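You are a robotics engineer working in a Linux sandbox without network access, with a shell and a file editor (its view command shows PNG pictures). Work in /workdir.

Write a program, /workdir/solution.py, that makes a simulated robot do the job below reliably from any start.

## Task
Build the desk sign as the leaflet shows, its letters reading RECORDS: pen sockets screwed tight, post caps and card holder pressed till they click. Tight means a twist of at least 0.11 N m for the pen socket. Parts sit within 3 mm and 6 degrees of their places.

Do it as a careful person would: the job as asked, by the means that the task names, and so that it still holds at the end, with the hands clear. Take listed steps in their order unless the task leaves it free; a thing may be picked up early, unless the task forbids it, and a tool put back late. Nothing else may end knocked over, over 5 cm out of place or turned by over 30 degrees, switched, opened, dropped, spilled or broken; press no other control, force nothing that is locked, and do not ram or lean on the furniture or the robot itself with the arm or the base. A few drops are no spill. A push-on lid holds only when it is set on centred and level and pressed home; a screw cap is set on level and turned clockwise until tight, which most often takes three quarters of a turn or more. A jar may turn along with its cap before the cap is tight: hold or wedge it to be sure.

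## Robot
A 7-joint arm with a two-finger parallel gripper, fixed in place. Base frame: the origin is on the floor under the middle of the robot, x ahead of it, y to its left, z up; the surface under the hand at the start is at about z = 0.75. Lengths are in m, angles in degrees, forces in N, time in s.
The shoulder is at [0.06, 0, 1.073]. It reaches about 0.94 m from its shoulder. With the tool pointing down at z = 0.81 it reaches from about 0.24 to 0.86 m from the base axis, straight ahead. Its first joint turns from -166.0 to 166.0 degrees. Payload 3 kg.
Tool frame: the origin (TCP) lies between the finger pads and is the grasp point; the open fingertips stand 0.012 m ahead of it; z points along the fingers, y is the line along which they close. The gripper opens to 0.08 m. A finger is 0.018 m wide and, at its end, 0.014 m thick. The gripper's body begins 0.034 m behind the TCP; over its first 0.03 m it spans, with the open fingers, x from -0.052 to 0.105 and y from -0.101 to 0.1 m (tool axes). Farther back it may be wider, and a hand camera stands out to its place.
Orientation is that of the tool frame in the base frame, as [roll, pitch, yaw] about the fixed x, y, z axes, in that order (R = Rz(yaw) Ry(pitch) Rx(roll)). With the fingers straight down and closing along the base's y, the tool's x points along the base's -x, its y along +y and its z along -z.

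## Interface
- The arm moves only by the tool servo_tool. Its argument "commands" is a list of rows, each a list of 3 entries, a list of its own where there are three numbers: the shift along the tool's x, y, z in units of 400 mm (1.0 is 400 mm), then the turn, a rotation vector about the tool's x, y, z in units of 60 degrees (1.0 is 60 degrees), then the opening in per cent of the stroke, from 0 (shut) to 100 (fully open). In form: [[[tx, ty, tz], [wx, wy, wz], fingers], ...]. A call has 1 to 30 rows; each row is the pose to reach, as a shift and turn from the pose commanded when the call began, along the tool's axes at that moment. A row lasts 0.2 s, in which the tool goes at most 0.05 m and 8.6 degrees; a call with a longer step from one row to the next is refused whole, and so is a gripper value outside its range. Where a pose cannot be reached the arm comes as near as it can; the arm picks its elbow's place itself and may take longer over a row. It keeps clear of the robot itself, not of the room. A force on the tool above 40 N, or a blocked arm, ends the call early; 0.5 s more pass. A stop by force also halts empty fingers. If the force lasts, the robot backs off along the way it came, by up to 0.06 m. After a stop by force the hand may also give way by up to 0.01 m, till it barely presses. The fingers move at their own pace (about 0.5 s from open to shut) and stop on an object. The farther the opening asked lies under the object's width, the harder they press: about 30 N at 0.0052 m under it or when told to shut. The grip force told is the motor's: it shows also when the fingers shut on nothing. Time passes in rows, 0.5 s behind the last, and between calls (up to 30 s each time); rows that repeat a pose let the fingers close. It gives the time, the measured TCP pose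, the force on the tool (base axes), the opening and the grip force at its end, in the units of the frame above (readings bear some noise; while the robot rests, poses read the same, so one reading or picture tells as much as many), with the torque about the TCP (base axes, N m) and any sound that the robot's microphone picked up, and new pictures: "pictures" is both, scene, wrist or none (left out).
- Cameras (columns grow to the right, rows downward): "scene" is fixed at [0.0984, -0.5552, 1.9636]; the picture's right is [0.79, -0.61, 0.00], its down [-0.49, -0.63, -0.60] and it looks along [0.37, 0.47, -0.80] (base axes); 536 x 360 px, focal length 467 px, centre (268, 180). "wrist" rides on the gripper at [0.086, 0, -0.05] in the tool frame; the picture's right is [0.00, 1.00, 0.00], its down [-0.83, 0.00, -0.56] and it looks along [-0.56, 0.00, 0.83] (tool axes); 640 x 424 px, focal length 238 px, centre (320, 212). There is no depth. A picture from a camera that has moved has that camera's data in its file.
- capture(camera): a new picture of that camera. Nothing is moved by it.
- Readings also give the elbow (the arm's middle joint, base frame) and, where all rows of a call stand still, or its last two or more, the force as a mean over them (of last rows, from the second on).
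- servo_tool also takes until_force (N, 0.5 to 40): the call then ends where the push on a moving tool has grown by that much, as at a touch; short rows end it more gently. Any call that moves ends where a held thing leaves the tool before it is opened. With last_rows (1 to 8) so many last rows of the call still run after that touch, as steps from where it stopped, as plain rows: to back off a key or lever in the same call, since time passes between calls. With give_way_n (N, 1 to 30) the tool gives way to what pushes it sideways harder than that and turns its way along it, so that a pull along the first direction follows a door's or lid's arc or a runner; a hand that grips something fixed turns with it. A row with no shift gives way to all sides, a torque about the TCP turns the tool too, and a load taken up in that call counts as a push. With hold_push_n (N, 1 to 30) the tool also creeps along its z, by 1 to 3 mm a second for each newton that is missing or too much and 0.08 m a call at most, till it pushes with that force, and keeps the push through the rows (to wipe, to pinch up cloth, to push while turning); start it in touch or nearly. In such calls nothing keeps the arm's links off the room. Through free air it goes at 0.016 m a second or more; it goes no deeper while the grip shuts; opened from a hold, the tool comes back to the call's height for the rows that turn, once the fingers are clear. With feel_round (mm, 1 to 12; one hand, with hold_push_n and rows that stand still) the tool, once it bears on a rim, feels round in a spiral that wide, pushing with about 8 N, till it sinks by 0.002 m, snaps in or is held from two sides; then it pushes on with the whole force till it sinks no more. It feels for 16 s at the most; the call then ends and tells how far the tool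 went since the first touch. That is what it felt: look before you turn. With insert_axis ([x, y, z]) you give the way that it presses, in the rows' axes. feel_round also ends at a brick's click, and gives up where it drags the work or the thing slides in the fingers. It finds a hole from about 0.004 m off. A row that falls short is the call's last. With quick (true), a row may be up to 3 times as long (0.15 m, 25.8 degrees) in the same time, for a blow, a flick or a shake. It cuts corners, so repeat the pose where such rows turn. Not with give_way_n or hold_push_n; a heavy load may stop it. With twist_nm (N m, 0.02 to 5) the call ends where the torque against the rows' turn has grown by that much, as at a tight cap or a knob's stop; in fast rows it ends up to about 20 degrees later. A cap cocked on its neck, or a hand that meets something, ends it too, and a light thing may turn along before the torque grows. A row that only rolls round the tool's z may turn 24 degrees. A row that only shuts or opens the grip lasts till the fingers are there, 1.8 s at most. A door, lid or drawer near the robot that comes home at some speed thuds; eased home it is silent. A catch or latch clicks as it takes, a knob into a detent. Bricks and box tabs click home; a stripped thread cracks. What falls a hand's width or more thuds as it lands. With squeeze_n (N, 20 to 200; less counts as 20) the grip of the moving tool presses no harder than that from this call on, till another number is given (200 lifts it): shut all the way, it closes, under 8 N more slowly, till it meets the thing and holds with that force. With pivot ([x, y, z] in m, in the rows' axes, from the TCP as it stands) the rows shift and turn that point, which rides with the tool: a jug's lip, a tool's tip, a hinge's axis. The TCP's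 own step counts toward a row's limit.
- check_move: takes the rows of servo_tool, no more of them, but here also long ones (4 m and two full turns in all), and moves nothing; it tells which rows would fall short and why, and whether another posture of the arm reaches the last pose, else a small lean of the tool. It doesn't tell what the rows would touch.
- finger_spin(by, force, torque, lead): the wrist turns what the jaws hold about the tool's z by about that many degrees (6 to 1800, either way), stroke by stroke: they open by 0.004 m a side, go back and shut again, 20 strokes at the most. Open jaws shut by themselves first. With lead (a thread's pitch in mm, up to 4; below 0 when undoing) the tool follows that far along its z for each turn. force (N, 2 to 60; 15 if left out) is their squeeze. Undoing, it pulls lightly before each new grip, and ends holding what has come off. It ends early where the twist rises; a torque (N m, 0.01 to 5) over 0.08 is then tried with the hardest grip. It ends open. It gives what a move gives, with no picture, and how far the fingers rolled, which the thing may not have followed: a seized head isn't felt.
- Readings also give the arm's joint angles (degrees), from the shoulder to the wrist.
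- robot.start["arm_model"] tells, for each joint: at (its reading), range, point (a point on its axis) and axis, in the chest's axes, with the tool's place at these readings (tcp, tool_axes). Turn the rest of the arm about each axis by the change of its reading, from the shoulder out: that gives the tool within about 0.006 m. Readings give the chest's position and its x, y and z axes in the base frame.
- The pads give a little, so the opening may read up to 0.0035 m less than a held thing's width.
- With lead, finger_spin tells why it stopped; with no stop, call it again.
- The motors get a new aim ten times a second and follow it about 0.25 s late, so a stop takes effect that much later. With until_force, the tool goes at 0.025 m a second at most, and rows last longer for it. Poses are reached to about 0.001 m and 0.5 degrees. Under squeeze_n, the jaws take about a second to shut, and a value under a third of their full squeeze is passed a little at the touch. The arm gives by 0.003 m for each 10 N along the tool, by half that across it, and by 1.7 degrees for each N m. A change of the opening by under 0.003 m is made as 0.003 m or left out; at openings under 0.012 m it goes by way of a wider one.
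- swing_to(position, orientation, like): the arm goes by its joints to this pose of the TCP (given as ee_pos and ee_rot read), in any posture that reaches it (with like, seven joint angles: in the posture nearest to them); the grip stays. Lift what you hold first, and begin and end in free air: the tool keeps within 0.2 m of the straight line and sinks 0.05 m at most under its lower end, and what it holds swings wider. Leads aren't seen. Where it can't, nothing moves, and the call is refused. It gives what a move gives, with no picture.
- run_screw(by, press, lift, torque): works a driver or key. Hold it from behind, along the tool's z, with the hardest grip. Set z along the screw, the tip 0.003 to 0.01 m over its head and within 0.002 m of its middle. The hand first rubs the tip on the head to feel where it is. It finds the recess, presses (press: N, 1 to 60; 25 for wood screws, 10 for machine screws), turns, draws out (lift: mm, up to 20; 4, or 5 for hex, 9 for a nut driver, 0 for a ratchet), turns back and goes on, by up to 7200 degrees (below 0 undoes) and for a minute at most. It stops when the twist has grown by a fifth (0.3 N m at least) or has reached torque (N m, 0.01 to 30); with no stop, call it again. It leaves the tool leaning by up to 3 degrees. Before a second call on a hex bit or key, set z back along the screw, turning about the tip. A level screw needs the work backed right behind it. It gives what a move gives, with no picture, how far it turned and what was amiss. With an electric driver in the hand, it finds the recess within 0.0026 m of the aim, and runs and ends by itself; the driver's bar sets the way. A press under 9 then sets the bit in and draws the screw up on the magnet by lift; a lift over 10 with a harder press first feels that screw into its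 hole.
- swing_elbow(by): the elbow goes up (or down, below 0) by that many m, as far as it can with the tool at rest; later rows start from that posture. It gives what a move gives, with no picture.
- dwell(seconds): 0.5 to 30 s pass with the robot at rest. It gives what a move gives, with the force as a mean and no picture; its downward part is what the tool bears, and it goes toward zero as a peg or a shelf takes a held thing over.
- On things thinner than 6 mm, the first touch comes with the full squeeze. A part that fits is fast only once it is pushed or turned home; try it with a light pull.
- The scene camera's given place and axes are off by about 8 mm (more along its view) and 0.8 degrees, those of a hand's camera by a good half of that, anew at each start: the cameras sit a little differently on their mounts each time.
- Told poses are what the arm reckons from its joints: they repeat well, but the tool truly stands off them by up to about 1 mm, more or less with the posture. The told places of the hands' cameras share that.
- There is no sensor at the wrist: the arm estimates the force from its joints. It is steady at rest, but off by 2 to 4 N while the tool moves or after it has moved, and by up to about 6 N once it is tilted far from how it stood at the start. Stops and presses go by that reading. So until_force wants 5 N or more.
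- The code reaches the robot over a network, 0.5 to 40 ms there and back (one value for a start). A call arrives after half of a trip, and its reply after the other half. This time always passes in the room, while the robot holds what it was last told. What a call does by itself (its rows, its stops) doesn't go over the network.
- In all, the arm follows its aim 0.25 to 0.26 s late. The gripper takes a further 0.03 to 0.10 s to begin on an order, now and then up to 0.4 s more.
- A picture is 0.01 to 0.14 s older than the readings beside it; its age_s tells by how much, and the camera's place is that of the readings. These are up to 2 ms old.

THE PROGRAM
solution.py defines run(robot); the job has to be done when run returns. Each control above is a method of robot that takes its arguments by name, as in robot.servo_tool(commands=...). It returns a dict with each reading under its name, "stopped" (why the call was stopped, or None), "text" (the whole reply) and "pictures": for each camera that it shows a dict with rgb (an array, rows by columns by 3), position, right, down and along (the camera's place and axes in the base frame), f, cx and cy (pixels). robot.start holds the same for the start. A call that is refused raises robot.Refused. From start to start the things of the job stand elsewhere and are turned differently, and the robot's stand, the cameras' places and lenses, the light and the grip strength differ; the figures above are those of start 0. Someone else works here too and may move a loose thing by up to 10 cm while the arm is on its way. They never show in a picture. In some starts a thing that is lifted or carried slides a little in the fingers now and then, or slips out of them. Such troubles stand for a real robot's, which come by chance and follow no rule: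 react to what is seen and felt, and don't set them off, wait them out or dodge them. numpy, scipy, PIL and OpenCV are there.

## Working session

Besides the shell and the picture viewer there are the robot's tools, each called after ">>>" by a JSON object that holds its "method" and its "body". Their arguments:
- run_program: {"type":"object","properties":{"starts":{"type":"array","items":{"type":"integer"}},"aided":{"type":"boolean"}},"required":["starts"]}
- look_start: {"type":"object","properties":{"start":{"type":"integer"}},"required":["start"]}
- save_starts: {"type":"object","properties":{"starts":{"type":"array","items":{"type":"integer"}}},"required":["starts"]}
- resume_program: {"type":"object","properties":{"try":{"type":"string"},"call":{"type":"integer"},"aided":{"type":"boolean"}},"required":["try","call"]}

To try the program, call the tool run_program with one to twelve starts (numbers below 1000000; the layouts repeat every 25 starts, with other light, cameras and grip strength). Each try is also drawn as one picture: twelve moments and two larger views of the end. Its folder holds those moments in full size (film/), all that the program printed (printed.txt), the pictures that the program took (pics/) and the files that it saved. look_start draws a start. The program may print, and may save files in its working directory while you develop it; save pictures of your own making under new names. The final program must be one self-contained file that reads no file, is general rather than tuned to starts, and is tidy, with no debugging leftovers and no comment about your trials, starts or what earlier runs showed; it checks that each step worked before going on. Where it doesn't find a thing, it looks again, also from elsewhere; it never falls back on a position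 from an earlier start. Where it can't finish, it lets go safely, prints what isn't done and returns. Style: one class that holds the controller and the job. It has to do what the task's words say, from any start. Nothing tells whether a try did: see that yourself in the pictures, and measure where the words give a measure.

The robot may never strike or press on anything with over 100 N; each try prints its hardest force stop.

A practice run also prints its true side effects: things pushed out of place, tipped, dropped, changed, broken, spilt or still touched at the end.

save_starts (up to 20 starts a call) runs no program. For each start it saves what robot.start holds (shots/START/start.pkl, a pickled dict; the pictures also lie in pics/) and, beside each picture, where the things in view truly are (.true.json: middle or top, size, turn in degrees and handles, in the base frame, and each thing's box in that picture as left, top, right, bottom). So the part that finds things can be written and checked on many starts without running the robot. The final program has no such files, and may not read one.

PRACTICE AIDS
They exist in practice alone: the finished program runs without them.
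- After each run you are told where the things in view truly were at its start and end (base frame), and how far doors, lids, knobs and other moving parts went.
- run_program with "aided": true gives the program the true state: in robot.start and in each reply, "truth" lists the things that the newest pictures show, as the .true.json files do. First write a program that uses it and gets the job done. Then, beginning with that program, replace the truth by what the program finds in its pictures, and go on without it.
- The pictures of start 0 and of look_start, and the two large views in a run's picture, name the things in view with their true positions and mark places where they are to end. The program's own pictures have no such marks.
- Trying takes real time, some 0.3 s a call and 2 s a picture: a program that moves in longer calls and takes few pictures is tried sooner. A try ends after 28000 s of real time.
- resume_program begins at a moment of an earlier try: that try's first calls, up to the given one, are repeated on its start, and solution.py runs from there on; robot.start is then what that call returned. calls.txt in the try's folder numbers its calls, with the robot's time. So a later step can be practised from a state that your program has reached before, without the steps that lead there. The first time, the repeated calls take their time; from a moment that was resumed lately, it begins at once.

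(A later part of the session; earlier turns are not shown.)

>>> {"method": "run_program", "body": {"starts": [165,166,167,168,169,170,171,172,173,174,175,176]}}

```text
start 165: the program ran to its end; ended at 2374 s after 1228 calls; force stops 0; side effects: none; picture: runs/044_start165/film.png
truly, at the start (base frame, m): sign plinth middle [0.641, -0.095, 0.766], turned -90.0 degrees; letter block middle [0.565, 0.265, 0.78], turned -90.0 degrees; letter block middle [0.63, 0.235, 0.78], turned -90.0 degrees; letter block middle [0.565, 0.145, 0.78], turned -90.0 degrees; letter block middle [0.565, 0.325, 0.78], turned -90.0 degrees; letter block middle [0.63, 0.175, 0.78], turned -90.0 degrees; letter block middle [0.791, 0.206, 0.772], turned 146.0 degrees; letter block middle [0.511, 0.191, 0.772], turned 7.0 degrees; grooved post middle [0.698, 0.33, 0.802], turned -90.0 degrees; grooved post middle [0.698, 0.275, 0.802], turned -90.0 degrees; name plate middle [0.75, 0.235, 0.788], turned -90.0 degrees; red desk pen middle [0.726, -0.514, 0.834], turned -88.0 degrees; blue desk pen middle [0.724, -0.454, 0.834], turned -88.0 degrees; clip pot middle [0.556, -0.487, 0.781], turned 87.0 degrees; card pack middle [0.72, -0.351, 0.794], turned -88.0 degrees; violet inkpot middle [0.571, -0.403, 0.791], turned -19.0 degrees
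truly, at the end (base frame, m): sign plinth middle [0.638, -0.096, 0.766], turned -90.0 degrees; letter block middle [0.577, -0.136, 0.786], turned -90.0 degrees; letter block middle [0.578, -0.016, 0.786], turned -90.0 degrees; letter block middle [0.578, -0.056, 0.786], turned -90.0 degrees; letter block middle [0.578, -0.096, 0.786], turned -90.0 degrees; letter block middle [0.578, 0.024, 0.786], turned -90.0 degrees; letter block middle [0.578, -0.176, 0.786], turned -90.0 degrees; letter block middle [0.577, -0.216, 0.786], turned -90.0 degrees; grooved post middle [0.695, -0.187, 0.802], turned 90.0 degrees; grooved post middle [0.696, -0.007, 0.802], turned -91.0 degrees; name plate middle [0.696, -0.096, 0.804], turned -90.0 degrees; red desk pen middle [0.63, -0.173, 0.854], turned -175.0 degrees; blue desk pen middle [0.631, -0.227, 0.854], turned 60.0 degrees; clip pot middle [0.633, 0.03, 0.783], turned -74.0 degrees; card pack middle [0.633, -0.045, 0.804], turned -90.0 degrees; violet inkpot middle [0.632, -0.117, 0.793], turned -90.0 degrees
the red pen is not where it was; the red pen is not where it was; the red pen is not where it was; the arm has no clear way there; the sign is built; calls 1228 cpu 488

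start 166: the program ran to its end; ended at 2299 s after 1288 calls; force stops 0; side effects: none; picture: runs/044_start166/film.png
truly, at the start (base frame, m): sign plinth middle [0.595, -0.042, 0.766], turned -94.0 degrees; letter block middle [0.742, 0.372, 0.772], turned 66.0 degrees; letter block middle [0.58, 0.285, 0.78], turned -90.0 degrees; letter block middle [0.359, 0.188, 0.772], turned 73.0 degrees; letter block middle [0.739, 0.254, 0.772], turned 21.0 degrees; letter block middle [0.58, 0.225, 0.78], turned -90.0 degrees; letter block middle [0.58, 0.345, 0.78], turned -90.0 degrees; letter block middle [0.431, 0.239, 0.772], turned -71.0 degrees; grooved post middle [0.648, 0.38, 0.802], turned -90.0 degrees; grooved post middle [0.648, 0.325, 0.802], turned -90.0 degrees; name plate middle [0.7, 0.285, 0.788], turned -90.0 degrees; red desk pen middle [0.684, -0.463, 0.834], turned -90.0 degrees; blue desk pen middle [0.685, -0.403, 0.834], turned -90.0 degrees; clip pot middle [0.434, -0.46, 0.768], turned -93.0 degrees; card pack middle [0.685, -0.3, 0.794], turned -90.0 degrees; violet inkpot middle [0.486, -0.258, 0.791], turned 66.0 degrees
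truly, at the end (base frame, m): sign plinth middle [0.592, -0.044, 0.766], turned -95.0 degrees; letter block middle [0.528, -0.078, 0.786], turned -95.0 degrees; letter block middle [0.539, 0.042, 0.786], turned -95.0 degrees; letter block middle [0.536, 0.001, 0.786], turned -95.0 degrees; letter block middle [0.532, -0.039, 0.786], turned -95.0 degrees; letter block middle [0.543, 0.082, 0.786], turned -96.0 degrees; letter block middle [0.525, -0.118, 0.786], turned -95.0 degrees; letter block middle [0.521, -0.158, 0.786], turned -95.0 degrees; grooved post middle [0.657, 0.041, 0.802], turned -95.0 degrees; grooved post middle [0.641, -0.138, 0.802], turned 85.0 degrees; name plate middle [0.649, -0.049, 0.804], turned 85.0 degrees; red desk pen middle [0.578, -0.118, 0.854], turned -155.0 degrees; blue desk pen middle [0.574, -0.171, 0.854], turned 70.0 degrees; clip pot middle [0.597, 0.083, 0.783], turned -99.0 degrees; card pack middle [0.59, 0.008, 0.804], turned -95.0 degrees; violet inkpot middle [0.584, -0.063, 0.793], turned -95.0 degrees
no letter reads R; no letter reads R; DROP letter; DROP red pen; the sign is built; calls 1288 cpu 152

start 167: the program ran to its end; ended at 1734 s after 944 calls; force stops 0; side effects: none; picture: runs/044_start167/film.png
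truly, at the start (base frame, m): sign plinth middle [0.635, 0.06, 0.766], turned -90.0 degrees; letter block middle [0.565, 0.415, 0.78], turned -90.0 degrees; letter block middle [0.799, 0.348, 0.772], turned -68.0 degrees; letter block middle [0.441, 0.287, 0.772], turned 156.0 degrees; letter block middle [0.565, 0.475, 0.78], turned -90.0 degrees; letter block middle [0.791, 0.391, 0.772], turned 94.0 degrees; letter block middle [0.63, 0.445, 0.78], turned -90.0 degrees; letter block middle [0.485, 0.306, 0.772], turned 4.0 degrees; grooved post middle [0.698, 0.48, 0.802], turned -90.0 degrees; grooved post middle [0.698, 0.425, 0.802], turned -90.0 degrees; name plate middle [0.75, 0.385, 0.788], turned -90.0 degrees; red desk pen middle [0.734, -0.363, 0.834], turned -90.0 degrees; blue desk pen middle [0.735, -0.303, 0.834], turned -90.0 degrees; clip pot middle [0.575, -0.36, 0.781], turned -90.0 degrees; card pack middle [0.735, -0.2, 0.794], turned -90.0 degrees; violet inkpot middle [0.623, -0.304, 0.791], turned 177.0 degrees
truly, at the end (base frame, m): sign plinth middle [0.631, 0.058, 0.766], turned -92.0 degrees; letter block middle [0.574, 0.18, 0.786], turned -91.0 degrees; letter block middle [0.573, 0.14, 0.786], turned -91.0 degrees; letter block middle [0.572, 0.1, 0.786], turned -91.0 degrees; letter block middle [0.571, 0.06, 0.786], turned -92.0 degrees; letter block middle [0.57, 0.02, 0.786], turned -92.0 degrees; letter block middle [0.569, -0.02, 0.786], turned -92.0 degrees; letter block middle [0.568, -0.06, 0.786], turned -92.0 degrees; grooved post middle [0.687, -0.033, 0.802], turned 88.0 degrees; grooved post middle [0.691, 0.147, 0.802], turned -92.0 degrees; name plate middle [0.69, 0.056, 0.804], turned -91.0 degrees; red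 desk pen middle [0.627, -0.02, 0.854], turned -91.0 degrees; blue desk pen middle [0.622, -0.071, 0.854], turned -32.0 degrees; clip pot middle [0.628, 0.185, 0.783], turned 104.0 degrees; card pack middle [0.626, 0.111, 0.804], turned -91.0 degrees; violet inkpot middle [0.624, 0.038, 0.793], turned 89.0 degrees
the post cap slipped out; the clip pot slipped out; DROP letter; DROP blue pen; the sign is built; calls 944 cpu 125

start 168: the program ran to its end; ended at 3142 s after 1710 calls; force stops 0; side effects: none; picture: runs/044_start168/film.png
truly, at the start (base frame, m): sign plinth middle [0.635, -0.04, 0.766], turned -90.0 degrees; letter block middle [0.565, 0.315, 0.78], turned -90.0 degrees; letter block middle [0.63, 0.285, 0.78], turned -90.0 degrees; letter block middle [0.565, 0.195, 0.78], turned -90.0 degrees; letter block middle [0.565, 0.375, 0.78], turned -90.0 degrees; letter block middle [0.812, 0.387, 0.758], turned -66.0 degrees; letter block middle [0.63, 0.345, 0.78], turned -90.0 degrees; letter block middle [0.365, 0.191, 0.772], turned 116.0 degrees; grooved post middle [0.698, 0.38, 0.802], turned -90.0 degrees; grooved post middle [0.698, 0.325, 0.802], turned -90.0 degrees; name plate middle [0.75, 0.285, 0.788], turned -90.0 degrees; red desk pen middle [0.734, -0.463, 0.834], turned -90.0 degrees; blue desk pen middle [0.735, -0.403, 0.834], turned -90.0 degrees; clip pot middle [0.535, -0.451, 0.781], turned 78.0 degrees; card pack middle [0.735, -0.3, 0.794], turned -90.0 degrees; violet inkpot middle [0.611, -0.373, 0.791], turned 175.0 degrees
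truly, at the end (base frame, m): sign plinth middle [0.633, -0.041, 0.766], turned -91.0 degrees; letter block middle [0.575, 0.08, 0.786], turned -91.0 degrees; letter block middle [0.574, 0.04, 0.786], turned -91.0 degrees; letter block middle [0.573, 0.0, 0.786], turned -90.0 degrees; letter block middle [0.573, -0.04, 0.786], turned -90.0 degrees; letter block middle [0.573, -0.08, 0.786], turned -91.0 degrees; letter block middle [0.571, -0.12, 0.786], turned -91.0 degrees; letter block middle [0.571, -0.16, 0.786], turned -92.0 degrees; grooved post middle [0.689, -0.132, 0.802], turned 89.0 degrees; grooved post middle [0.692, 0.048, 0.802], turned -91.0 degrees; name plate middle [0.691, -0.041, 0.804], turned 89.0 degrees; red desk pen middle [0.626, -0.119, 0.854], turned -121.0 degrees; blue desk pen middle [0.726, -0.404, 0.834], turned -90.0 degrees; clip pot middle [0.629, 0.086, 0.783], turned -58.0 degrees; card pack middle [0.628, 0.011, 0.804], turned 89.0 degrees; violet inkpot middle [0.627, -0.061, 0.793], turned 89.0 degrees
no blue pen is to be seen; no blue pen is to be seen; no blue pen is to be seen; the blue pen is not where it was; not done: blue pen; calls 1710 cpu 390

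start 169: the program ran to its end; ended at 1751 s after 957 calls; force stops 0; side effects: none; picture: runs/044_start169/film.png
truly, at the start (base frame, m): sign plinth middle [0.635, -0.09, 0.766], turned -90.0 degrees; letter block middle [0.565, 0.265, 0.78], turned -90.0 degrees; letter block middle [0.63, 0.235, 0.78], turned -90.0 degrees; letter block middle [0.565, 0.145, 0.78], turned -90.0 degrees; letter block middle [0.565, 0.325, 0.78], turned -90.0 degrees; letter block middle [0.798, 0.231, 0.772], turned -172.0 degrees; letter block middle [0.63, 0.295, 0.78], turned -90.0 degrees; letter block middle [0.449, 0.128, 0.772], turned 28.0 degrees; grooved post middle [0.698, 0.33, 0.802], turned -90.0 degrees; grooved post middle [0.698, 0.275, 0.802], turned -90.0 degrees; name plate middle [0.75, 0.235, 0.788], turned -90.0 degrees; red desk pen middle [0.734, -0.513, 0.834], turned -90.0 degrees; blue desk pen middle [0.735, -0.453, 0.834], turned -90.0 degrees; clip pot middle [0.58, -0.429, 0.781], turned -31.0 degrees; card pack middle [0.735, -0.35, 0.794], turned -90.0 degrees; violet inkpot middle [0.498, -0.405, 0.765], turned -33.0 degrees
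truly, at the end (base frame, m): sign plinth middle [0.633, -0.091, 0.766], turned -90.0 degrees; letter block middle [0.573, -0.13, 0.786], turned -90.0 degrees; letter block middle [0.574, -0.011, 0.786], turned -90.0 degrees; letter block middle [0.574, -0.05, 0.786], turned -90.0 degrees; letter block middle [0.573, -0.091, 0.786], turned -90.0 degrees; letter block middle [0.574, 0.03, 0.786], turned -90.0 degrees; letter block middle [0.573, -0.17, 0.786], turned -90.0 degrees; letter block middle [0.573, -0.211, 0.786], turned -90.0 degrees; grooved post middle [0.692, -0.001, 0.802], turned -90.0 degrees; grooved post middle [0.69, -0.181, 0.802], turned 90.0 degrees; name plate middle [0.691, -0.091, 0.804], turned -90.0 degrees; red desk pen middle [0.627, -0.167, 0.854], turned -90.0 degrees; blue desk pen middle [0.627, -0.221, 0.854], turned -156.0 degrees; clip pot middle [0.628, 0.036, 0.783], turned 163.0 degrees; card pack middle [0.628, -0.039, 0.804], turned -90.0 degrees; violet inkpot middle [0.627, -0.111, 0.793], turned -90.0 degrees
the arm has no clear way there; DROP letter; DROP letter; DROP blue pen; the sign is built; calls 957 cpu 159

start 170: the program ran to its end; ended at 2081 s after 1177 calls; force stops 0; side effects: none; picture: runs/044_start170/film.png
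truly, at the start (base frame, m): sign plinth middle [0.589, 0.005, 0.766], turned -89.0 degrees; letter block middle [0.515, 0.365, 0.78], turned -90.0 degrees; letter block middle [0.58, 0.335, 0.78], turned -90.0 degrees; letter block middle [0.439, 0.305, 0.772], turned -163.0 degrees; letter block middle [0.515, 0.425, 0.78], turned -90.0 degrees; letter block middle [0.738, 0.363, 0.772], turned -24.0 degrees; letter block middle [0.58, 0.395, 0.78], turned -90.0 degrees; letter block middle [0.356, 0.224, 0.772], turned -3.0 degrees; grooved post middle [0.648, 0.43, 0.802], turned -90.0 degrees; grooved post middle [0.648, 0.375, 0.802], turned -90.0 degrees; name plate middle [0.7, 0.335, 0.788], turned -90.0 degrees; red desk pen middle [0.684, -0.413, 0.834], turned -90.0 degrees; blue desk pen middle [0.685, -0.353, 0.834], turned -90.0 degrees; clip pot middle [0.489, -0.302, 0.781], turned -8.0 degrees; card pack middle [0.685, -0.25, 0.794], turned -90.0 degrees; violet inkpot middle [0.549, -0.364, 0.791], turned 88.0 degrees
truly, at the end (base frame, m): sign plinth middle [0.58, 0.005, 0.766], turned -89.0 degrees; letter block middle [0.522, -0.035, 0.786], turned -89.0 degrees; letter block middle [0.519, 0.084, 0.786], turned -89.0 degrees; letter block middle [0.52, 0.044, 0.786], turned -89.0 degrees; letter block middle [0.521, 0.004, 0.786], turned -88.0 degrees; letter block middle [0.518, 0.124, 0.786], turned -89.0 degrees; letter block middle [0.522, -0.076, 0.786], turned -88.0 degrees; letter block middle [0.524, -0.116, 0.786], turned -89.0 degrees; grooved post middle [0.636, 0.097, 0.802], turned -89.0 degrees; grooved post middle [0.641, -0.083, 0.802], turned 92.0 degrees; name plate middle [0.638, 0.007, 0.804], turned 91.0 degrees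; red desk pen middle [0.576, -0.071, 0.854], turned -89.0 degrees; blue desk pen middle [0.578, -0.126, 0.854], turned -179.0 degrees; clip pot middle [0.572, 0.132, 0.783], turned -155.0 degrees; card pack middle [0.573, 0.057, 0.804], turned -89.0 degrees; violet inkpot middle [0.575, -0.014, 0.793], turned 91.0 degrees
DROP letter; DROP letter; DROP letter; DROP blue pen; the sign is built; calls 1177 cpu 154

start 171: the program ran to its end; ended at 1849 s after 1037 calls; force stops 0; side effects: none; picture: runs/044_start171/film.png
truly, at the start (base frame, m): sign plinth middle [0.635, 0.06, 0.766], turned -90.0 degrees; letter block middle [0.565, 0.415, 0.78], turned -90.0 degrees; letter block middle [0.783, 0.378, 0.772], turned -96.0 degrees; letter block middle [0.487, 0.347, 0.772], turned -7.0 degrees; letter block middle [0.565, 0.475, 0.78], turned -90.0 degrees; letter block middle [0.63, 0.325, 0.78], turned -90.0 degrees; letter block middle [0.63, 0.445, 0.78], turned -90.0 degrees; letter block middle [0.449, 0.285, 0.772], turned -46.0 degrees; grooved post middle [0.698, 0.48, 0.802], turned -90.0 degrees; grooved post middle [0.698, 0.425, 0.802], turned -90.0 degrees; name plate middle [0.75, 0.385, 0.788], turned -90.0 degrees; red desk pen middle [0.734, -0.363, 0.834], turned -90.0 degrees; blue desk pen middle [0.735, -0.303, 0.834], turned -90.0 degrees; clip pot middle [0.633, -0.294, 0.781], turned 140.0 degrees; card pack middle [0.735, -0.2, 0.794], turned -90.0 degrees; violet inkpot middle [0.487, -0.242, 0.765], turned 16.0 degrees
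truly, at the end (base frame, m): sign plinth middle [0.633, 0.06, 0.766], turned -90.0 degrees; letter block middle [0.573, 0.02, 0.786], turned -90.0 degrees; letter block middle [0.574, 0.141, 0.786], turned -90.0 degrees; letter block middle [0.573, 0.1, 0.786], turned -90.0 degrees; letter block middle [0.573, 0.06, 0.786], turned -90.0 degrees; letter block middle [0.574, 0.181, 0.786], turned -90.0 degrees; letter block middle [0.573, -0.019, 0.786], turned -90.0 degrees; letter block middle [0.573, -0.06, 0.786], turned -90.0 degrees; grooved post middle [0.691, -0.03, 0.802], turned 90.0 degrees; grooved post middle [0.691, 0.15, 0.802], turned -90.0 degrees; name plate middle [0.691, 0.06, 0.804], turned -90.0 degrees; red desk pen middle [0.627, -0.015, 0.854], turned -149.0 degrees; blue desk pen middle [0.626, -0.071, 0.854], turned 59.0 degrees; clip pot middle [0.628, 0.186, 0.783], turned -129.0 degrees; card pack middle [0.628, 0.112, 0.804], turned -90.0 degrees; violet inkpot middle [0.627, 0.04, 0.793], turned -89.0 degrees
DROP inkpot; the letter cannot be seated as it is held; DROP letter; DROP letter; the sign is built; calls 1037 cpu 136

start 172: the program ran to its end; ended at 2065 s after 1107 calls; force stops 0; side effects: none; picture: runs/044_start172/film.png
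truly, at the start (base frame, m): sign plinth middle [0.591, 0.004, 0.766], turned -93.0 degrees; letter block middle [0.515, 0.365, 0.78], turned -90.0 degrees; letter block middle [0.58, 0.335, 0.78], turned -90.0 degrees; letter block middle [0.432, 0.243, 0.772], turned 13.0 degrees; letter block middle [0.515, 0.425, 0.78], turned -90.0 degrees; letter block middle [0.58, 0.275, 0.78], turned -90.0 degrees; letter block middle [0.58, 0.395, 0.78], turned -90.0 degrees; letter block middle [0.371, 0.282, 0.772], turned -36.0 degrees; grooved post middle [0.648, 0.43, 0.802], turned -90.0 degrees; grooved post middle [0.648, 0.375, 0.802], turned -90.0 degrees; name plate middle [0.7, 0.335, 0.788], turned -90.0 degrees; red desk pen middle [0.684, -0.413, 0.834], turned -90.0 degrees; blue desk pen middle [0.685, -0.353, 0.834], turned -90.0 degrees; clip pot middle [0.528, -0.36, 0.781], turned 83.0 degrees; card pack middle [0.685, -0.25, 0.794], turned -90.0 degrees; violet inkpot middle [0.524, -0.214, 0.791], turned 164.0 degrees
truly, at the end (base frame, m): sign plinth middle [0.588, 0.003, 0.766], turned -94.0 degrees; letter block middle [0.526, -0.034, 0.786], turned -93.0 degrees; letter block middle [0.533, 0.087, 0.786], turned -94.0 degrees; letter block middle [0.531, 0.047, 0.786], turned -93.0 degrees; letter block middle [0.529, 0.007, 0.786], turned -94.0 degrees; letter block middle [0.536, 0.127, 0.786], turned -94.0 degrees; letter block middle [0.523, -0.074, 0.786], turned -94.0 degrees; letter block middle [0.52, -0.113, 0.786], turned -93.0 degrees; grooved post middle [0.64, -0.09, 0.802], turned 87.0 degrees; grooved post middle [0.651, 0.089, 0.802], turned -94.0 degrees; name plate middle [0.646, -0.001, 0.804], turned -93.0 degrees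; red desk pen middle [0.577, -0.072, 0.854], turned -87.0 degrees; blue desk pen middle [0.574, -0.126, 0.854], turned 72.0 degrees; clip pot middle [0.59, 0.13, 0.783], turned -116.0 degrees; card pack middle [0.585, 0.055, 0.804], turned 86.0 degrees; violet inkpot middle [0.581, -0.016, 0.793], turned 86.0 degrees
DROP letter; the arm has no clear way there; DROP red pen; the red pen slipped out; the sign is built; calls 1107 cpu 196

start 173: the program ran to its end; ended at 1709 s after 926 calls; force stops 1, the hardest at 40 N; side effects: none; picture: runs/044_start173/film.png
truly, at the start (base frame, m): sign plinth middle [0.35, -0.477, 0.766], turned -135.0 degrees; letter block middle [0.552, -0.177, 0.78], turned -135.0 degrees; letter block middle [0.753, -0.299, 0.772], turned 167.0 degrees; letter block middle [0.467, -0.262, 0.78], turned -135.0 degrees; letter block middle [0.685, -0.367, 0.772], turned -114.0 degrees; letter block middle [0.534, -0.286, 0.78], turned -135.0 degrees; letter block middle [0.619, -0.202, 0.78], turned -135.0 degrees; letter block middle [0.377, -0.15, 0.772], turned -167.0 degrees; grooved post middle [0.692, -0.225, 0.802], turned -135.0 degrees; grooved post middle [0.653, -0.264, 0.802], turned -135.0 degrees; name plate middle [0.661, -0.329, 0.788], turned -135.0 degrees; red desk pen middle [0.121, -0.847, 0.834], turned -135.0 degrees; blue desk pen middle [0.164, -0.804, 0.834], turned -135.0 degrees; clip pot middle [-0.041, -0.66, 0.768], turned -135.0 degrees; card pack middle [0.237, -0.732, 0.794], turned -135.0 degrees; violet inkpot middle [0.112, -0.636, 0.791], turned 159.0 degrees
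truly, at the end (base frame, m): sign plinth middle [0.347, -0.479, 0.766], turned -136.0 degrees; letter block middle [0.39, -0.352, 0.786], turned -136.0 degrees; letter block middle [0.362, -0.38, 0.786], turned -136.0 degrees; letter block middle [0.334, -0.408, 0.786], turned -135.0 degrees; letter block middle [0.305, -0.436, 0.786], turned -135.0 degrees; letter block middle [0.276, -0.464, 0.786], turned -136.0 degrees; letter block middle [0.248, -0.492, 0.786], turned -137.0 degrees; letter block middle [0.219, -0.52, 0.786], turned -136.0 degrees; grooved post middle [0.322, -0.583, 0.802], turned 44.0 degrees; grooved post middle [0.451, -0.457, 0.802], turned -136.0 degrees; name plate middle [0.387, -0.52, 0.804], turned 44.0 degrees; red desk pen middle [0.289, -0.527, 0.854], turned -165.0 degrees; blue desk pen middle [0.251, -0.564, 0.854], turned 0.0 degrees; clip pot middle [0.433, -0.386, 0.783], turned -8.0 degrees; card pack middle [0.379, -0.439, 0.804], turned -136.0 degrees; violet inkpot middle [0.329, -0.488, 0.793], turned -135.0 degrees
the card holder is not where it was; DROP inkpot; DROP clip pot; DROP blue pen; the sign is built; calls 926 cpu 168

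start 174: the program ran to its end; ended at 1802 s after 1002 calls; force stops 0; side effects: none; picture: runs/044_start174/film.png
truly, at the start (base frame, m): sign plinth middle [0.456, -0.442, 0.766], turned -135.0 degrees; letter block middle [0.658, -0.141, 0.78], turned -135.0 degrees; letter block middle [0.808, -0.335, 0.758], turned 21.0 degrees; letter block middle [0.573, -0.226, 0.78], turned -135.0 degrees; letter block middle [0.7, -0.099, 0.78], turned -135.0 degrees; letter block middle [0.763, -0.354, 0.772], turned 123.0 degrees; letter block middle [0.725, -0.166, 0.78], turned -135.0 degrees; letter block middle [0.615, -0.184, 0.78], turned -135.0 degrees; grooved post middle [0.798, -0.189, 0.802], turned -135.0 degrees; grooved post middle [0.759, -0.228, 0.802], turned -135.0 degrees; name plate middle [0.767, -0.293, 0.788], turned -135.0 degrees; red desk pen middle [0.227, -0.811, 0.834], turned -135.0 degrees; blue desk pen middle [0.27, -0.769, 0.834], turned -135.0 degrees; clip pot middle [0.117, -0.696, 0.781], turned -135.0 degrees; card pack middle [0.343, -0.696, 0.794], turned -135.0 degrees; violet inkpot middle [0.182, -0.593, 0.791], turned -38.0 degrees
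truly, at the end (base frame, m): sign plinth middle [0.454, -0.442, 0.766], turned -135.0 degrees; letter block middle [0.498, -0.315, 0.786], turned -135.0 degrees; letter block middle [0.469, -0.344, 0.786], turned -135.0 degrees; letter block middle [0.441, -0.372, 0.786], turned -135.0 degrees; letter block middle [0.412, -0.4, 0.786], turned -135.0 degrees; letter block middle [0.384, -0.428, 0.786], turned -136.0 degrees; letter block middle [0.356, -0.456, 0.786], turned -136.0 degrees; letter block middle [0.327, -0.485, 0.786], turned -135.0 degrees; grooved post middle [0.559, -0.42, 0.802], turned -135.0 degrees; grooved post middle [0.431, -0.547, 0.802], turned 45.0 degrees; name plate middle [0.494, -0.484, 0.804], turned -135.0 degrees; red desk pen middle [0.397, -0.492, 0.854], turned -90.0 degrees; blue desk pen middle [0.358, -0.53, 0.854], turned 29.0 degrees; clip pot middle [0.539, -0.35, 0.783], turned 60.0 degrees; card pack middle [0.486, -0.402, 0.804], turned -135.0 degrees; violet inkpot middle [0.436, -0.453, 0.793], turned -136.0 degrees
DROP letter; DROP letter; DROP letter; DROP letter; the sign is built; calls 1002 cpu 153

start 175: the program ran to its end; ended at 1601 s after 866 calls; force stops 1, the hardest at 40 N; side effects: none; picture: runs/044_start175/film.png
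truly, at the start (base frame, m): sign plinth middle [0.635, 0.06, 0.766], turned -90.0 degrees; letter block middle [0.565, 0.415, 0.78], turned -90.0 degrees; letter block middle [0.786, 0.411, 0.772], turned 80.0 degrees; letter block middle [0.565, 0.295, 0.78], turned -90.0 degrees; letter block middle [0.565, 0.475, 0.78], turned -90.0 degrees; letter block middle [0.63, 0.325, 0.78], turned -90.0 degrees; letter block middle [0.63, 0.445, 0.78], turned -90.0 degrees; letter block middle [0.416, 0.268, 0.772], turned -98.0 degrees; grooved post middle [0.698, 0.48, 0.802], turned -90.0 degrees; grooved post middle [0.698, 0.425, 0.802], turned -90.0 degrees; name plate middle [0.75, 0.385, 0.788], turned -90.0 degrees; red desk pen middle [0.734, -0.363, 0.834], turned -90.0 degrees; blue desk pen middle [0.735, -0.303, 0.834], turned -90.0 degrees; clip pot middle [0.642, -0.209, 0.781], turned -18.0 degrees; card pack middle [0.735, -0.2, 0.794], turned -90.0 degrees; violet inkpot middle [0.604, -0.275, 0.791], turned -15.0 degrees
truly, at the end (base frame, m): sign plinth middle [0.63, 0.058, 0.766], turned -90.0 degrees; letter block middle [0.57, 0.018, 0.786], turned -90.0 degrees; letter block middle [0.571, 0.138, 0.786], turned -90.0 degrees; letter block middle [0.571, 0.098, 0.786], turned -90.0 degrees; letter block middle [0.571, 0.059, 0.786], turned -89.0 degrees; letter block middle [0.571, 0.179, 0.786], turned -90.0 degrees; letter block middle [0.57, -0.021, 0.786], turned -90.0 degrees; letter block middle [0.571, -0.062, 0.786], turned -90.0 degrees; grooved post middle [0.688, -0.032, 0.802], turned 90.0 degrees; grooved post middle [0.689, 0.148, 0.802], turned -90.0 degrees; name plate middle [0.688, 0.059, 0.804], turned 90.0 degrees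; red desk pen middle [0.624, -0.018, 0.854], turned -135.0 degrees; blue desk pen middle [0.626, -0.07, 0.854], turned 31.0 degrees; clip pot middle [0.625, 0.185, 0.783], turned 71.0 degrees; card pack middle [0.624, 0.11, 0.804], turned -90.0 degrees; violet inkpot middle [0.624, 0.039, 0.793], turned -89.0 degrees
DROP name plate; DROP card holder; DROP clip pot; DROP letter; the sign is built; calls 866 cpu 95

start 176: the program ran to its end; ended at 2849 s after 1526 calls; force stops 0; side effects: none; picture: runs/044_start176/film.png
truly, at the start (base frame, m): sign plinth middle [0.585, 0.01, 0.766], turned -90.0 degrees; letter block middle [0.759, 0.263, 0.763], turned 0.0 degrees; letter block middle [0.58, 0.335, 0.78], turned -90.0 degrees; letter block middle [0.426, 0.234, 0.772], turned 160.0 degrees; letter block middle [0.515, 0.425, 0.78], turned -90.0 degrees; letter block middle [0.58, 0.275, 0.78], turned -90.0 degrees; letter block middle [0.741, 0.355, 0.772], turned -154.0 degrees; letter block middle [0.515, 0.305, 0.78], turned -90.0 degrees; grooved post middle [0.648, 0.43, 0.802], turned -90.0 degrees; grooved post middle [0.648, 0.375, 0.802], turned -90.0 degrees; name plate middle [0.7, 0.335, 0.788], turned -90.0 degrees; red desk pen middle [0.684, -0.413, 0.834], turned -90.0 degrees; blue desk pen middle [0.685, -0.353, 0.834], turned -90.0 degrees; clip pot middle [0.514, -0.189, 0.781], turned -147.0 degrees; card pack middle [0.685, -0.25, 0.794], turned -90.0 degrees; violet inkpot middle [0.563, -0.347, 0.791], turned -48.0 degrees
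truly, at the end (base frame, m): sign plinth middle [0.584, 0.008, 0.766], turned -90.0 degrees; letter block middle [0.524, -0.032, 0.786], turned -91.0 degrees; letter block middle [0.524, 0.088, 0.786], turned -90.0 degrees; letter block middle [0.524, 0.048, 0.786], turned -91.0 degrees; letter block middle [0.524, 0.008, 0.786], turned -90.0 degrees; letter block middle [0.524, 0.128, 0.786], turned -90.0 degrees; letter block middle [0.524, -0.072, 0.786], turned -91.0 degrees; letter block middle [0.524, -0.112, 0.786], turned -90.0 degrees; grooved post middle [0.641, -0.083, 0.802], turned 90.0 degrees; grooved post middle [0.643, 0.097, 0.802], turned -90.0 degrees; name plate middle [0.715, 0.34, 0.784], turned -89.0 degrees; red desk pen middle [0.579, -0.067, 0.854], turned -75.0 degrees; blue desk pen middle [0.578, -0.122, 0.854], turned 120.0 degrees; clip pot middle [0.579, 0.133, 0.783], turned -57.0 degrees; card pack middle [0.578, 0.059, 0.804], turned -91.0 degrees; violet inkpot middle [0.578, -0.013, 0.793], turned -90.0 degrees
no letter reads R; DROP blue pen; the blue pen slipped out; the blue pen does not go in; not done: name plate; calls 1526 cpu 361
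```

```bash
cd /workdir; for r in $(ls runs | grep ^044); do echo "$r: $(grep PRINT runs/$r/log.txt | grep -v DROP | sed 's/PRINT //' | uniq -c | sed 's/^ *//' | tr '\n' ';' | cut -c1-520)"; done; grep -c DROP runs/044*/log.txt | awk -F: '{s+=$2} END{print s" drops"}'
```

```text
044_start165: 1 the pen socket has moved;1 the post cap is not where it was;1 no letter reads R;2 there is no room to take the letter;1 the fingers met something at the letter;3 the red pen is not where it was;1 the arm has no clear way there;1 the sign is built;
044_start166: 2 no letter reads R;1 the sign is built;
044_start167: 1 the post cap slipped out;1 the clip pot slipped out;1 the sign is built;
044_start168: 1 there is no room to take the name plate;4 the name plate is not where it was;1 there is no room to take the red pen;2 the red pen is not where it was;10 no blue pen is to be seen;1 the blue pen is not where it was;1 not done: blue pen;
044_start169: 1 the pen socket slipped out;1 the pen socket is not where it was;1 the arm has no clear way there;1 the sign is built;
044_start170: 1 the name plate is not where it was;1 the fingers met something at the post cap;1 the fingers met something at the name plate;1 the name plate slipped out;1 the fingers did not close on the card holder;1 the card holder slipped out;1 the sign is built;
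044_start171: 1 the pen socket is not where it was;1 the letter cannot be seated as it is held;1 the sign is built;
044_start172: 1 the pen socket slipped out;1 the card holder slipped out;4 no letter reads D;1 the arm has no clear way there;1 the red pen slipped out;1 the sign is built;
044_start173: 1 the post cap slipped out;1 the card holder slipped out;1 the card holder is not where it was;1 the sign is built;
044_start174: 1 the sign is built;
044_start175: 1 the sign is built;
044_start176: 1 the post slipped out;1 the name plate is not where it was;1 the fingers met something at the name plate;1 there is no room to take the name plate;4 the name plate is not where it was;1 no name plate is to be seen;3 the name plate is not where it was;1 the post cap slipped out;1 the inkpot slipped out;1 there is no room to take the letter;2 no letter reads R;1 the blue pen slipped out;1 the blue pen does not go in;1 not done: name plate;
75 drops
```

```bash
cd /workdir && awk '/STEP.*blue pen/{f=1} f' runs/044_start168/log.txt | grep -v "follow\|^     #.*gap [0-9.]*  $" | cut -c1-190 | head -40; echo; awk '/STEP.*name plate/{f=1} f' runs/044_start176/log.txt | grep -v "follow\|^     #.*gap [0-9.]*  $" | cut -c1-190 | head -50
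```

```text
STEP #1113 19 blue pen  
  TAKE #1113 blue pen None (366.9 -70.5 18.1 | -6.0 -0.0 0.0) tool (366.9 -59.6 121.6 | -180.0 -6.0 -90.0) open 16 cost 0.7 home cpu 181
   refit #1116 blue pen 0.77 (366.5 -71.0 18.1 | -6.1 0.0 0.0) [-0.5 -0.4 -0.0 | -0.1 0.0 -0.0] [0. 0.]
   refit #1119 blue pen 0.75 (366.6 -71.1 18.1 | -5.9 -0.1 0.0) [-0.0 -0.3 0.0 | 0.1 -0.1 0.0] [0. 0.]
  LAY #1124 blue pen 8 43 (360.2 -66.2 111.7 | -0.1 -0.3 -0.1)
  FORGET #1125 blue pen (360.2 -66.2 111.7 | -0.1 -0.3 -0.1)
PRINT DROP blue pen
STEP #1127 19 blue pen  
  SEEK #1174 blue pen 1 -> 1
PRINT no blue pen is to be seen
STEP #1176 19 blue pen  
  SEEK #1222 blue pen 1 -> 1
PRINT no blue pen is to be seen
STEP #1224 19 blue pen  
  SEEK #1271 blue pen 1 -> 1
PRINT no blue pen is to be seen
STEP #1273 19 blue pen  
  SEEK #1319 blue pen 1 -> 1
PRINT no blue pen is to be seen
STEP #1321 19 blue pen  
  SEEK #1367 blue pen 1 -> 1
PRINT no blue pen is to be seen
STEP #1369 19 blue pen  
  SEEK #1415 blue pen 1 -> 1
PRINT no blue pen is to be seen
STEP #1417 19 blue pen  
  SEEK #1460 blue pen 1 -> 1
PRINT no blue pen is to be seen
STEP #1462 19 blue pen  
  SEEK #1507 blue pen 1 -> 1
PRINT no blue pen is to be seen
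STEP #1509 19 blue pen  
  SEEK #1557 blue pen 1 -> 1
PRINT no blue pen is to be seen
STEP #1559 19 blue pen  
  SEEK #1608 blue pen 1 -> 1
PRINT no blue pen is to be seen
STEP #1610 19 blue pen  
  FOUND #1657 blue pen 0.39 (362.1 -70.5 18.6 | -10.6 7.4 -1.4)
  SEEK #1657 blue pen 1 -> 0

STEP #276 4 name plate  
  TAKE #276 name plate   (-324.3 114.5 8.0 | 0.0 0.0 -0.0) tool (-303.3 114.5 42.0 | -180.0 0.0 -0.0) open 11 cost 0.3 home cpu 61
   refit #280 name plate 0.73 (-324.4 114.6 8.0 | 0.0 0.0 -0.1) [-0.1 0.2 -0.0 | 0.0 -0.0 -0.1] [ 0.6 -0.4]
   refit #283 name plate 0.66 (-323.4 115.1 8.0 | 0.0 0.0 -0.2) [1.0 0.5 -0.0 | 0.0 0.0 -0.1] [ 0.6 -0.4]
  LAY #287 name plate 16 66 (-316.7 113.3 135.6 | -0.0 -0.1 -0.3)
     #288 servo_  z 168.7 F [0.9, -1.4, -1.5] gap 10.0  {'heard': 'thud'}
  FORGET #288 name plate (-316.7 113.3 135.6 | -0.0 -0.1 -0.3)
PRINT DROP name plate
STEP #290 4 name plate  
  FORGET #299 letter (-345.1 155.4 -0.0 | 0.0 0.0 115.6)
  FOUND #299 letter 0.61 (-344.7 183.8 -0.0 | 0.0 0.0 108.1)
  FOUND #332 name plate 0.46 (-342.4 135.5 14.0 | 0.0 0.0 179.8)
  SEEK #332 name plate 1 -> 0
   refit #335 name plate 0.24 (-342.4 135.5 74.0 | -180.0 0.0 179.8) [0.0 0.0 0.0 | 0.0 0.0 0.0] [-0.5 -0.5]
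  FORGET #335 name plate (-342.4 135.5 74.0 | -180.0 0.0 179.8)
PRINT the name plate is not where it was
STEP #337 4 name plate  
  FOUND #380 name plate 0.57 (-332.1 132.3 1.2 | 2.4 0.0 179.9)
  SEEK #380 name plate 1 -> 0
   refit #383 name plate 0.63 (-333.4 131.1 1.2 | 2.4 0.0 179.8) [-1.3 -1.2 0.0 | -0.0 0.0 -0.1] [-0.8 -1. ]
   refit #385 name plate 0.49 (-322.8 142.2 1.2 | 2.4 0.0 179.8) [10.6 11.1 -0.0 | 0.0 -0.0 -0.1] [-0.8 -1. ]
   refit #388 name plate 0.40 (-321.9 141.5 1.2 | 2.4 0.0 -179.6) [0.9 -0.7 0.0 | -0.0 0.0 0.7] [-1.2 -1.4]
  TAKE #388 name plate   (-321.9 141.5 1.2 | 2.4 0.0 -179.6) tool (-300.9 143.1 35.2 | 177.6 -0.0 0.4) open 11 cost 0.3 home cpu 99
   refit #391 name plate 0.47 (-320.7 143.0 1.2 | 2.4 0.0 179.9) [1.1 1.5 -0.0 | 0.0 -0.0 -0.5] [-1.2 -1.4]
     #393 servo_ until_for=9 z 46.5 F [0.0, -0.5, -1.9] gap 22.6 row 12: touch 
     #394 servo_ until_for=6 z 45.8 F [0.0, -0.3, -0.9] gap 21.7 row 2: touch 
  FORGET #395 name plate (-320.7 143.0 1.2 | 2.4 0.0 179.9)
PRINT the fingers met something at the name plate
STEP #397 4 name plate  
  FOUND #404 name plate 0.55 (-325.6 142.0 -1.1 | 2.8 -0.3 -179.1)
  SEEK #404 name plate 1 -> 0
   refit #407 name plate 0.56 (-325.5 152.5 58.8 | -177.2 -0.3 180.0) [-0.3 7.6 -0.0 | -0.0 -0.0 -1.0] [-0.2 -0.2]
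   refit #411 name plate 0.73 (-324.2 148.2 58.8 | -177.2 -0.3 -179.0) [1.3 -4.4 0.0 | -0.0 -0.0 1.1] [-0.6 -0.6]
   refit #415 name plate 0.41 (-321.7 147.9 58.8 | -177.2 -0.3 -179.5) [2.5 -0.3 0.0 | 0.0 -0.0 -0.5] [-1.  -1.1]
  FORGET #415 name plate (-321.7 147.9 58.8 | -177.2 -0.3 -179.5)
PRINT there is no room to take the name plate
STEP #417 4 name plate  
  FOUND #424 name plate 0.49 (-326.8 143.3 12.2 | 1.2 0.3 -179.8)
  SEEK #424 name plate 1 -> 0
   refit #427 name plate 0.77 (-318.4 152.3 72.2 | -178.8 0.3 -179.5) [8.7 7.9 -0.0 | 0.0 -0.0 0.3] [-0.3 -0.3]
   refit #431 name plate 0.16 (-318.4 152.3 72.2 | -178.8 0.3 -179.5) [0.0 0.0 0.0 | 0.0 0.0 0.0] [-0.3 -0.3]
  FORGET #431 name plate (-318.4 152.3 72.2 | -178.8 0.3 -179.5)
PRINT the name plate is not where it was
STEP #433 4 name plate  
  FOUND #439 name plate 0.48 (-327.3 142.3 14.0 | -0.0 -0.0 -179.6)
  SEEK #439 name plate 1 -> 0
   refit #442 name plate 0.76 (-316.9 152.1 74.0 | 180.0 -0.0 -179.4) [10.4 9.8 -0.0 | 0.0 0.0 0.2] [-0.5 -0.5]
   refit #446 name plate 0.14 (-316.9 152.1 74.0 | 180.0 -0.0 -179.4) [0.0 0.0 0.0 | 0.0 0.0 0.0] [-0.5 -0.5]
  FORGET #446 name plate (-316.9 152.1 74.0 | 180.0 -0.0 -179.4)
PRINT the name plate is not where it was
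```

```bash
cd /workdir && python dev/rv.py 044_start176 full=1 dots=1 335 383 391 407 && cp v/a.png v/b.png; awk '/STEP #1610/{f=1} f' runs/044_start168/log.txt | cut -c1-160 | head -20;  python dev/rv.py 044_start168 full=1 dots=1 1129 1131 1134 1659
```

```text
STEP #1610 19 blue pen  
   follow #1619 plinth 0.00 [0.0 0.0 0.0 | 0.0 0.0 0.0]
   follow #1619 tray 0.00 [0.0 0.0 0.0 | 0.0 0.0 0.0]
   follow #1619 tray 0.71 [-0.4 0.2 -0.0 | 0.0 0.0 0.0]
   follow #1657 plinth 0.61 [0.0 0.2 -0.0 | 0.0 0.0 -0.0]
   follow #1657 tray 0.76 [0.0 0.1 -0.0 | -0.0 -0.0 -0.0]
   follow #1657 tray 0.73 [0.3 -0.2 -0.0 | 0.0 -0.0 -0.1]
  FOUND #1657 blue pen 0.39 (362.1 -70.5 18.6 | -10.6 7.4 -1.4)
  SEEK #1657 blue pen 1 -> 0
  TAKE #1657 blue pen None (362.1 -70.5 18.6 | -10.6 7.4 -1.4) tool (375.6 -51.7 120.0 | -178.8 12.8 59.5) open 16 cost 0.8 home cpu 389
   refit #1660 blue pen 0.33 (362.1 -70.5 18.6 | -10.6 7.4 -1.4) [0.0 0.0 0.0 | 0.0 0.0 0.0] [0. 0.]
  FORGET #1660 blue pen (362.1 -70.5 18.6 | -10.6 7.4 -1.4)
PRINT the blue pen is not where it was
   follow #1672 plinth 0.69 [-0.0 -0.1 -0.0 | 0.0 0.0 0.1]
   reads R 6 2.02 -0.47
   reads E 6 1.65 -0.38
   reads C 6 2.01 -0.10
   reads O 6 2.94 0.83
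   reads R 6 2.45 -0.71
   reads D 6 1.98 0.54
```

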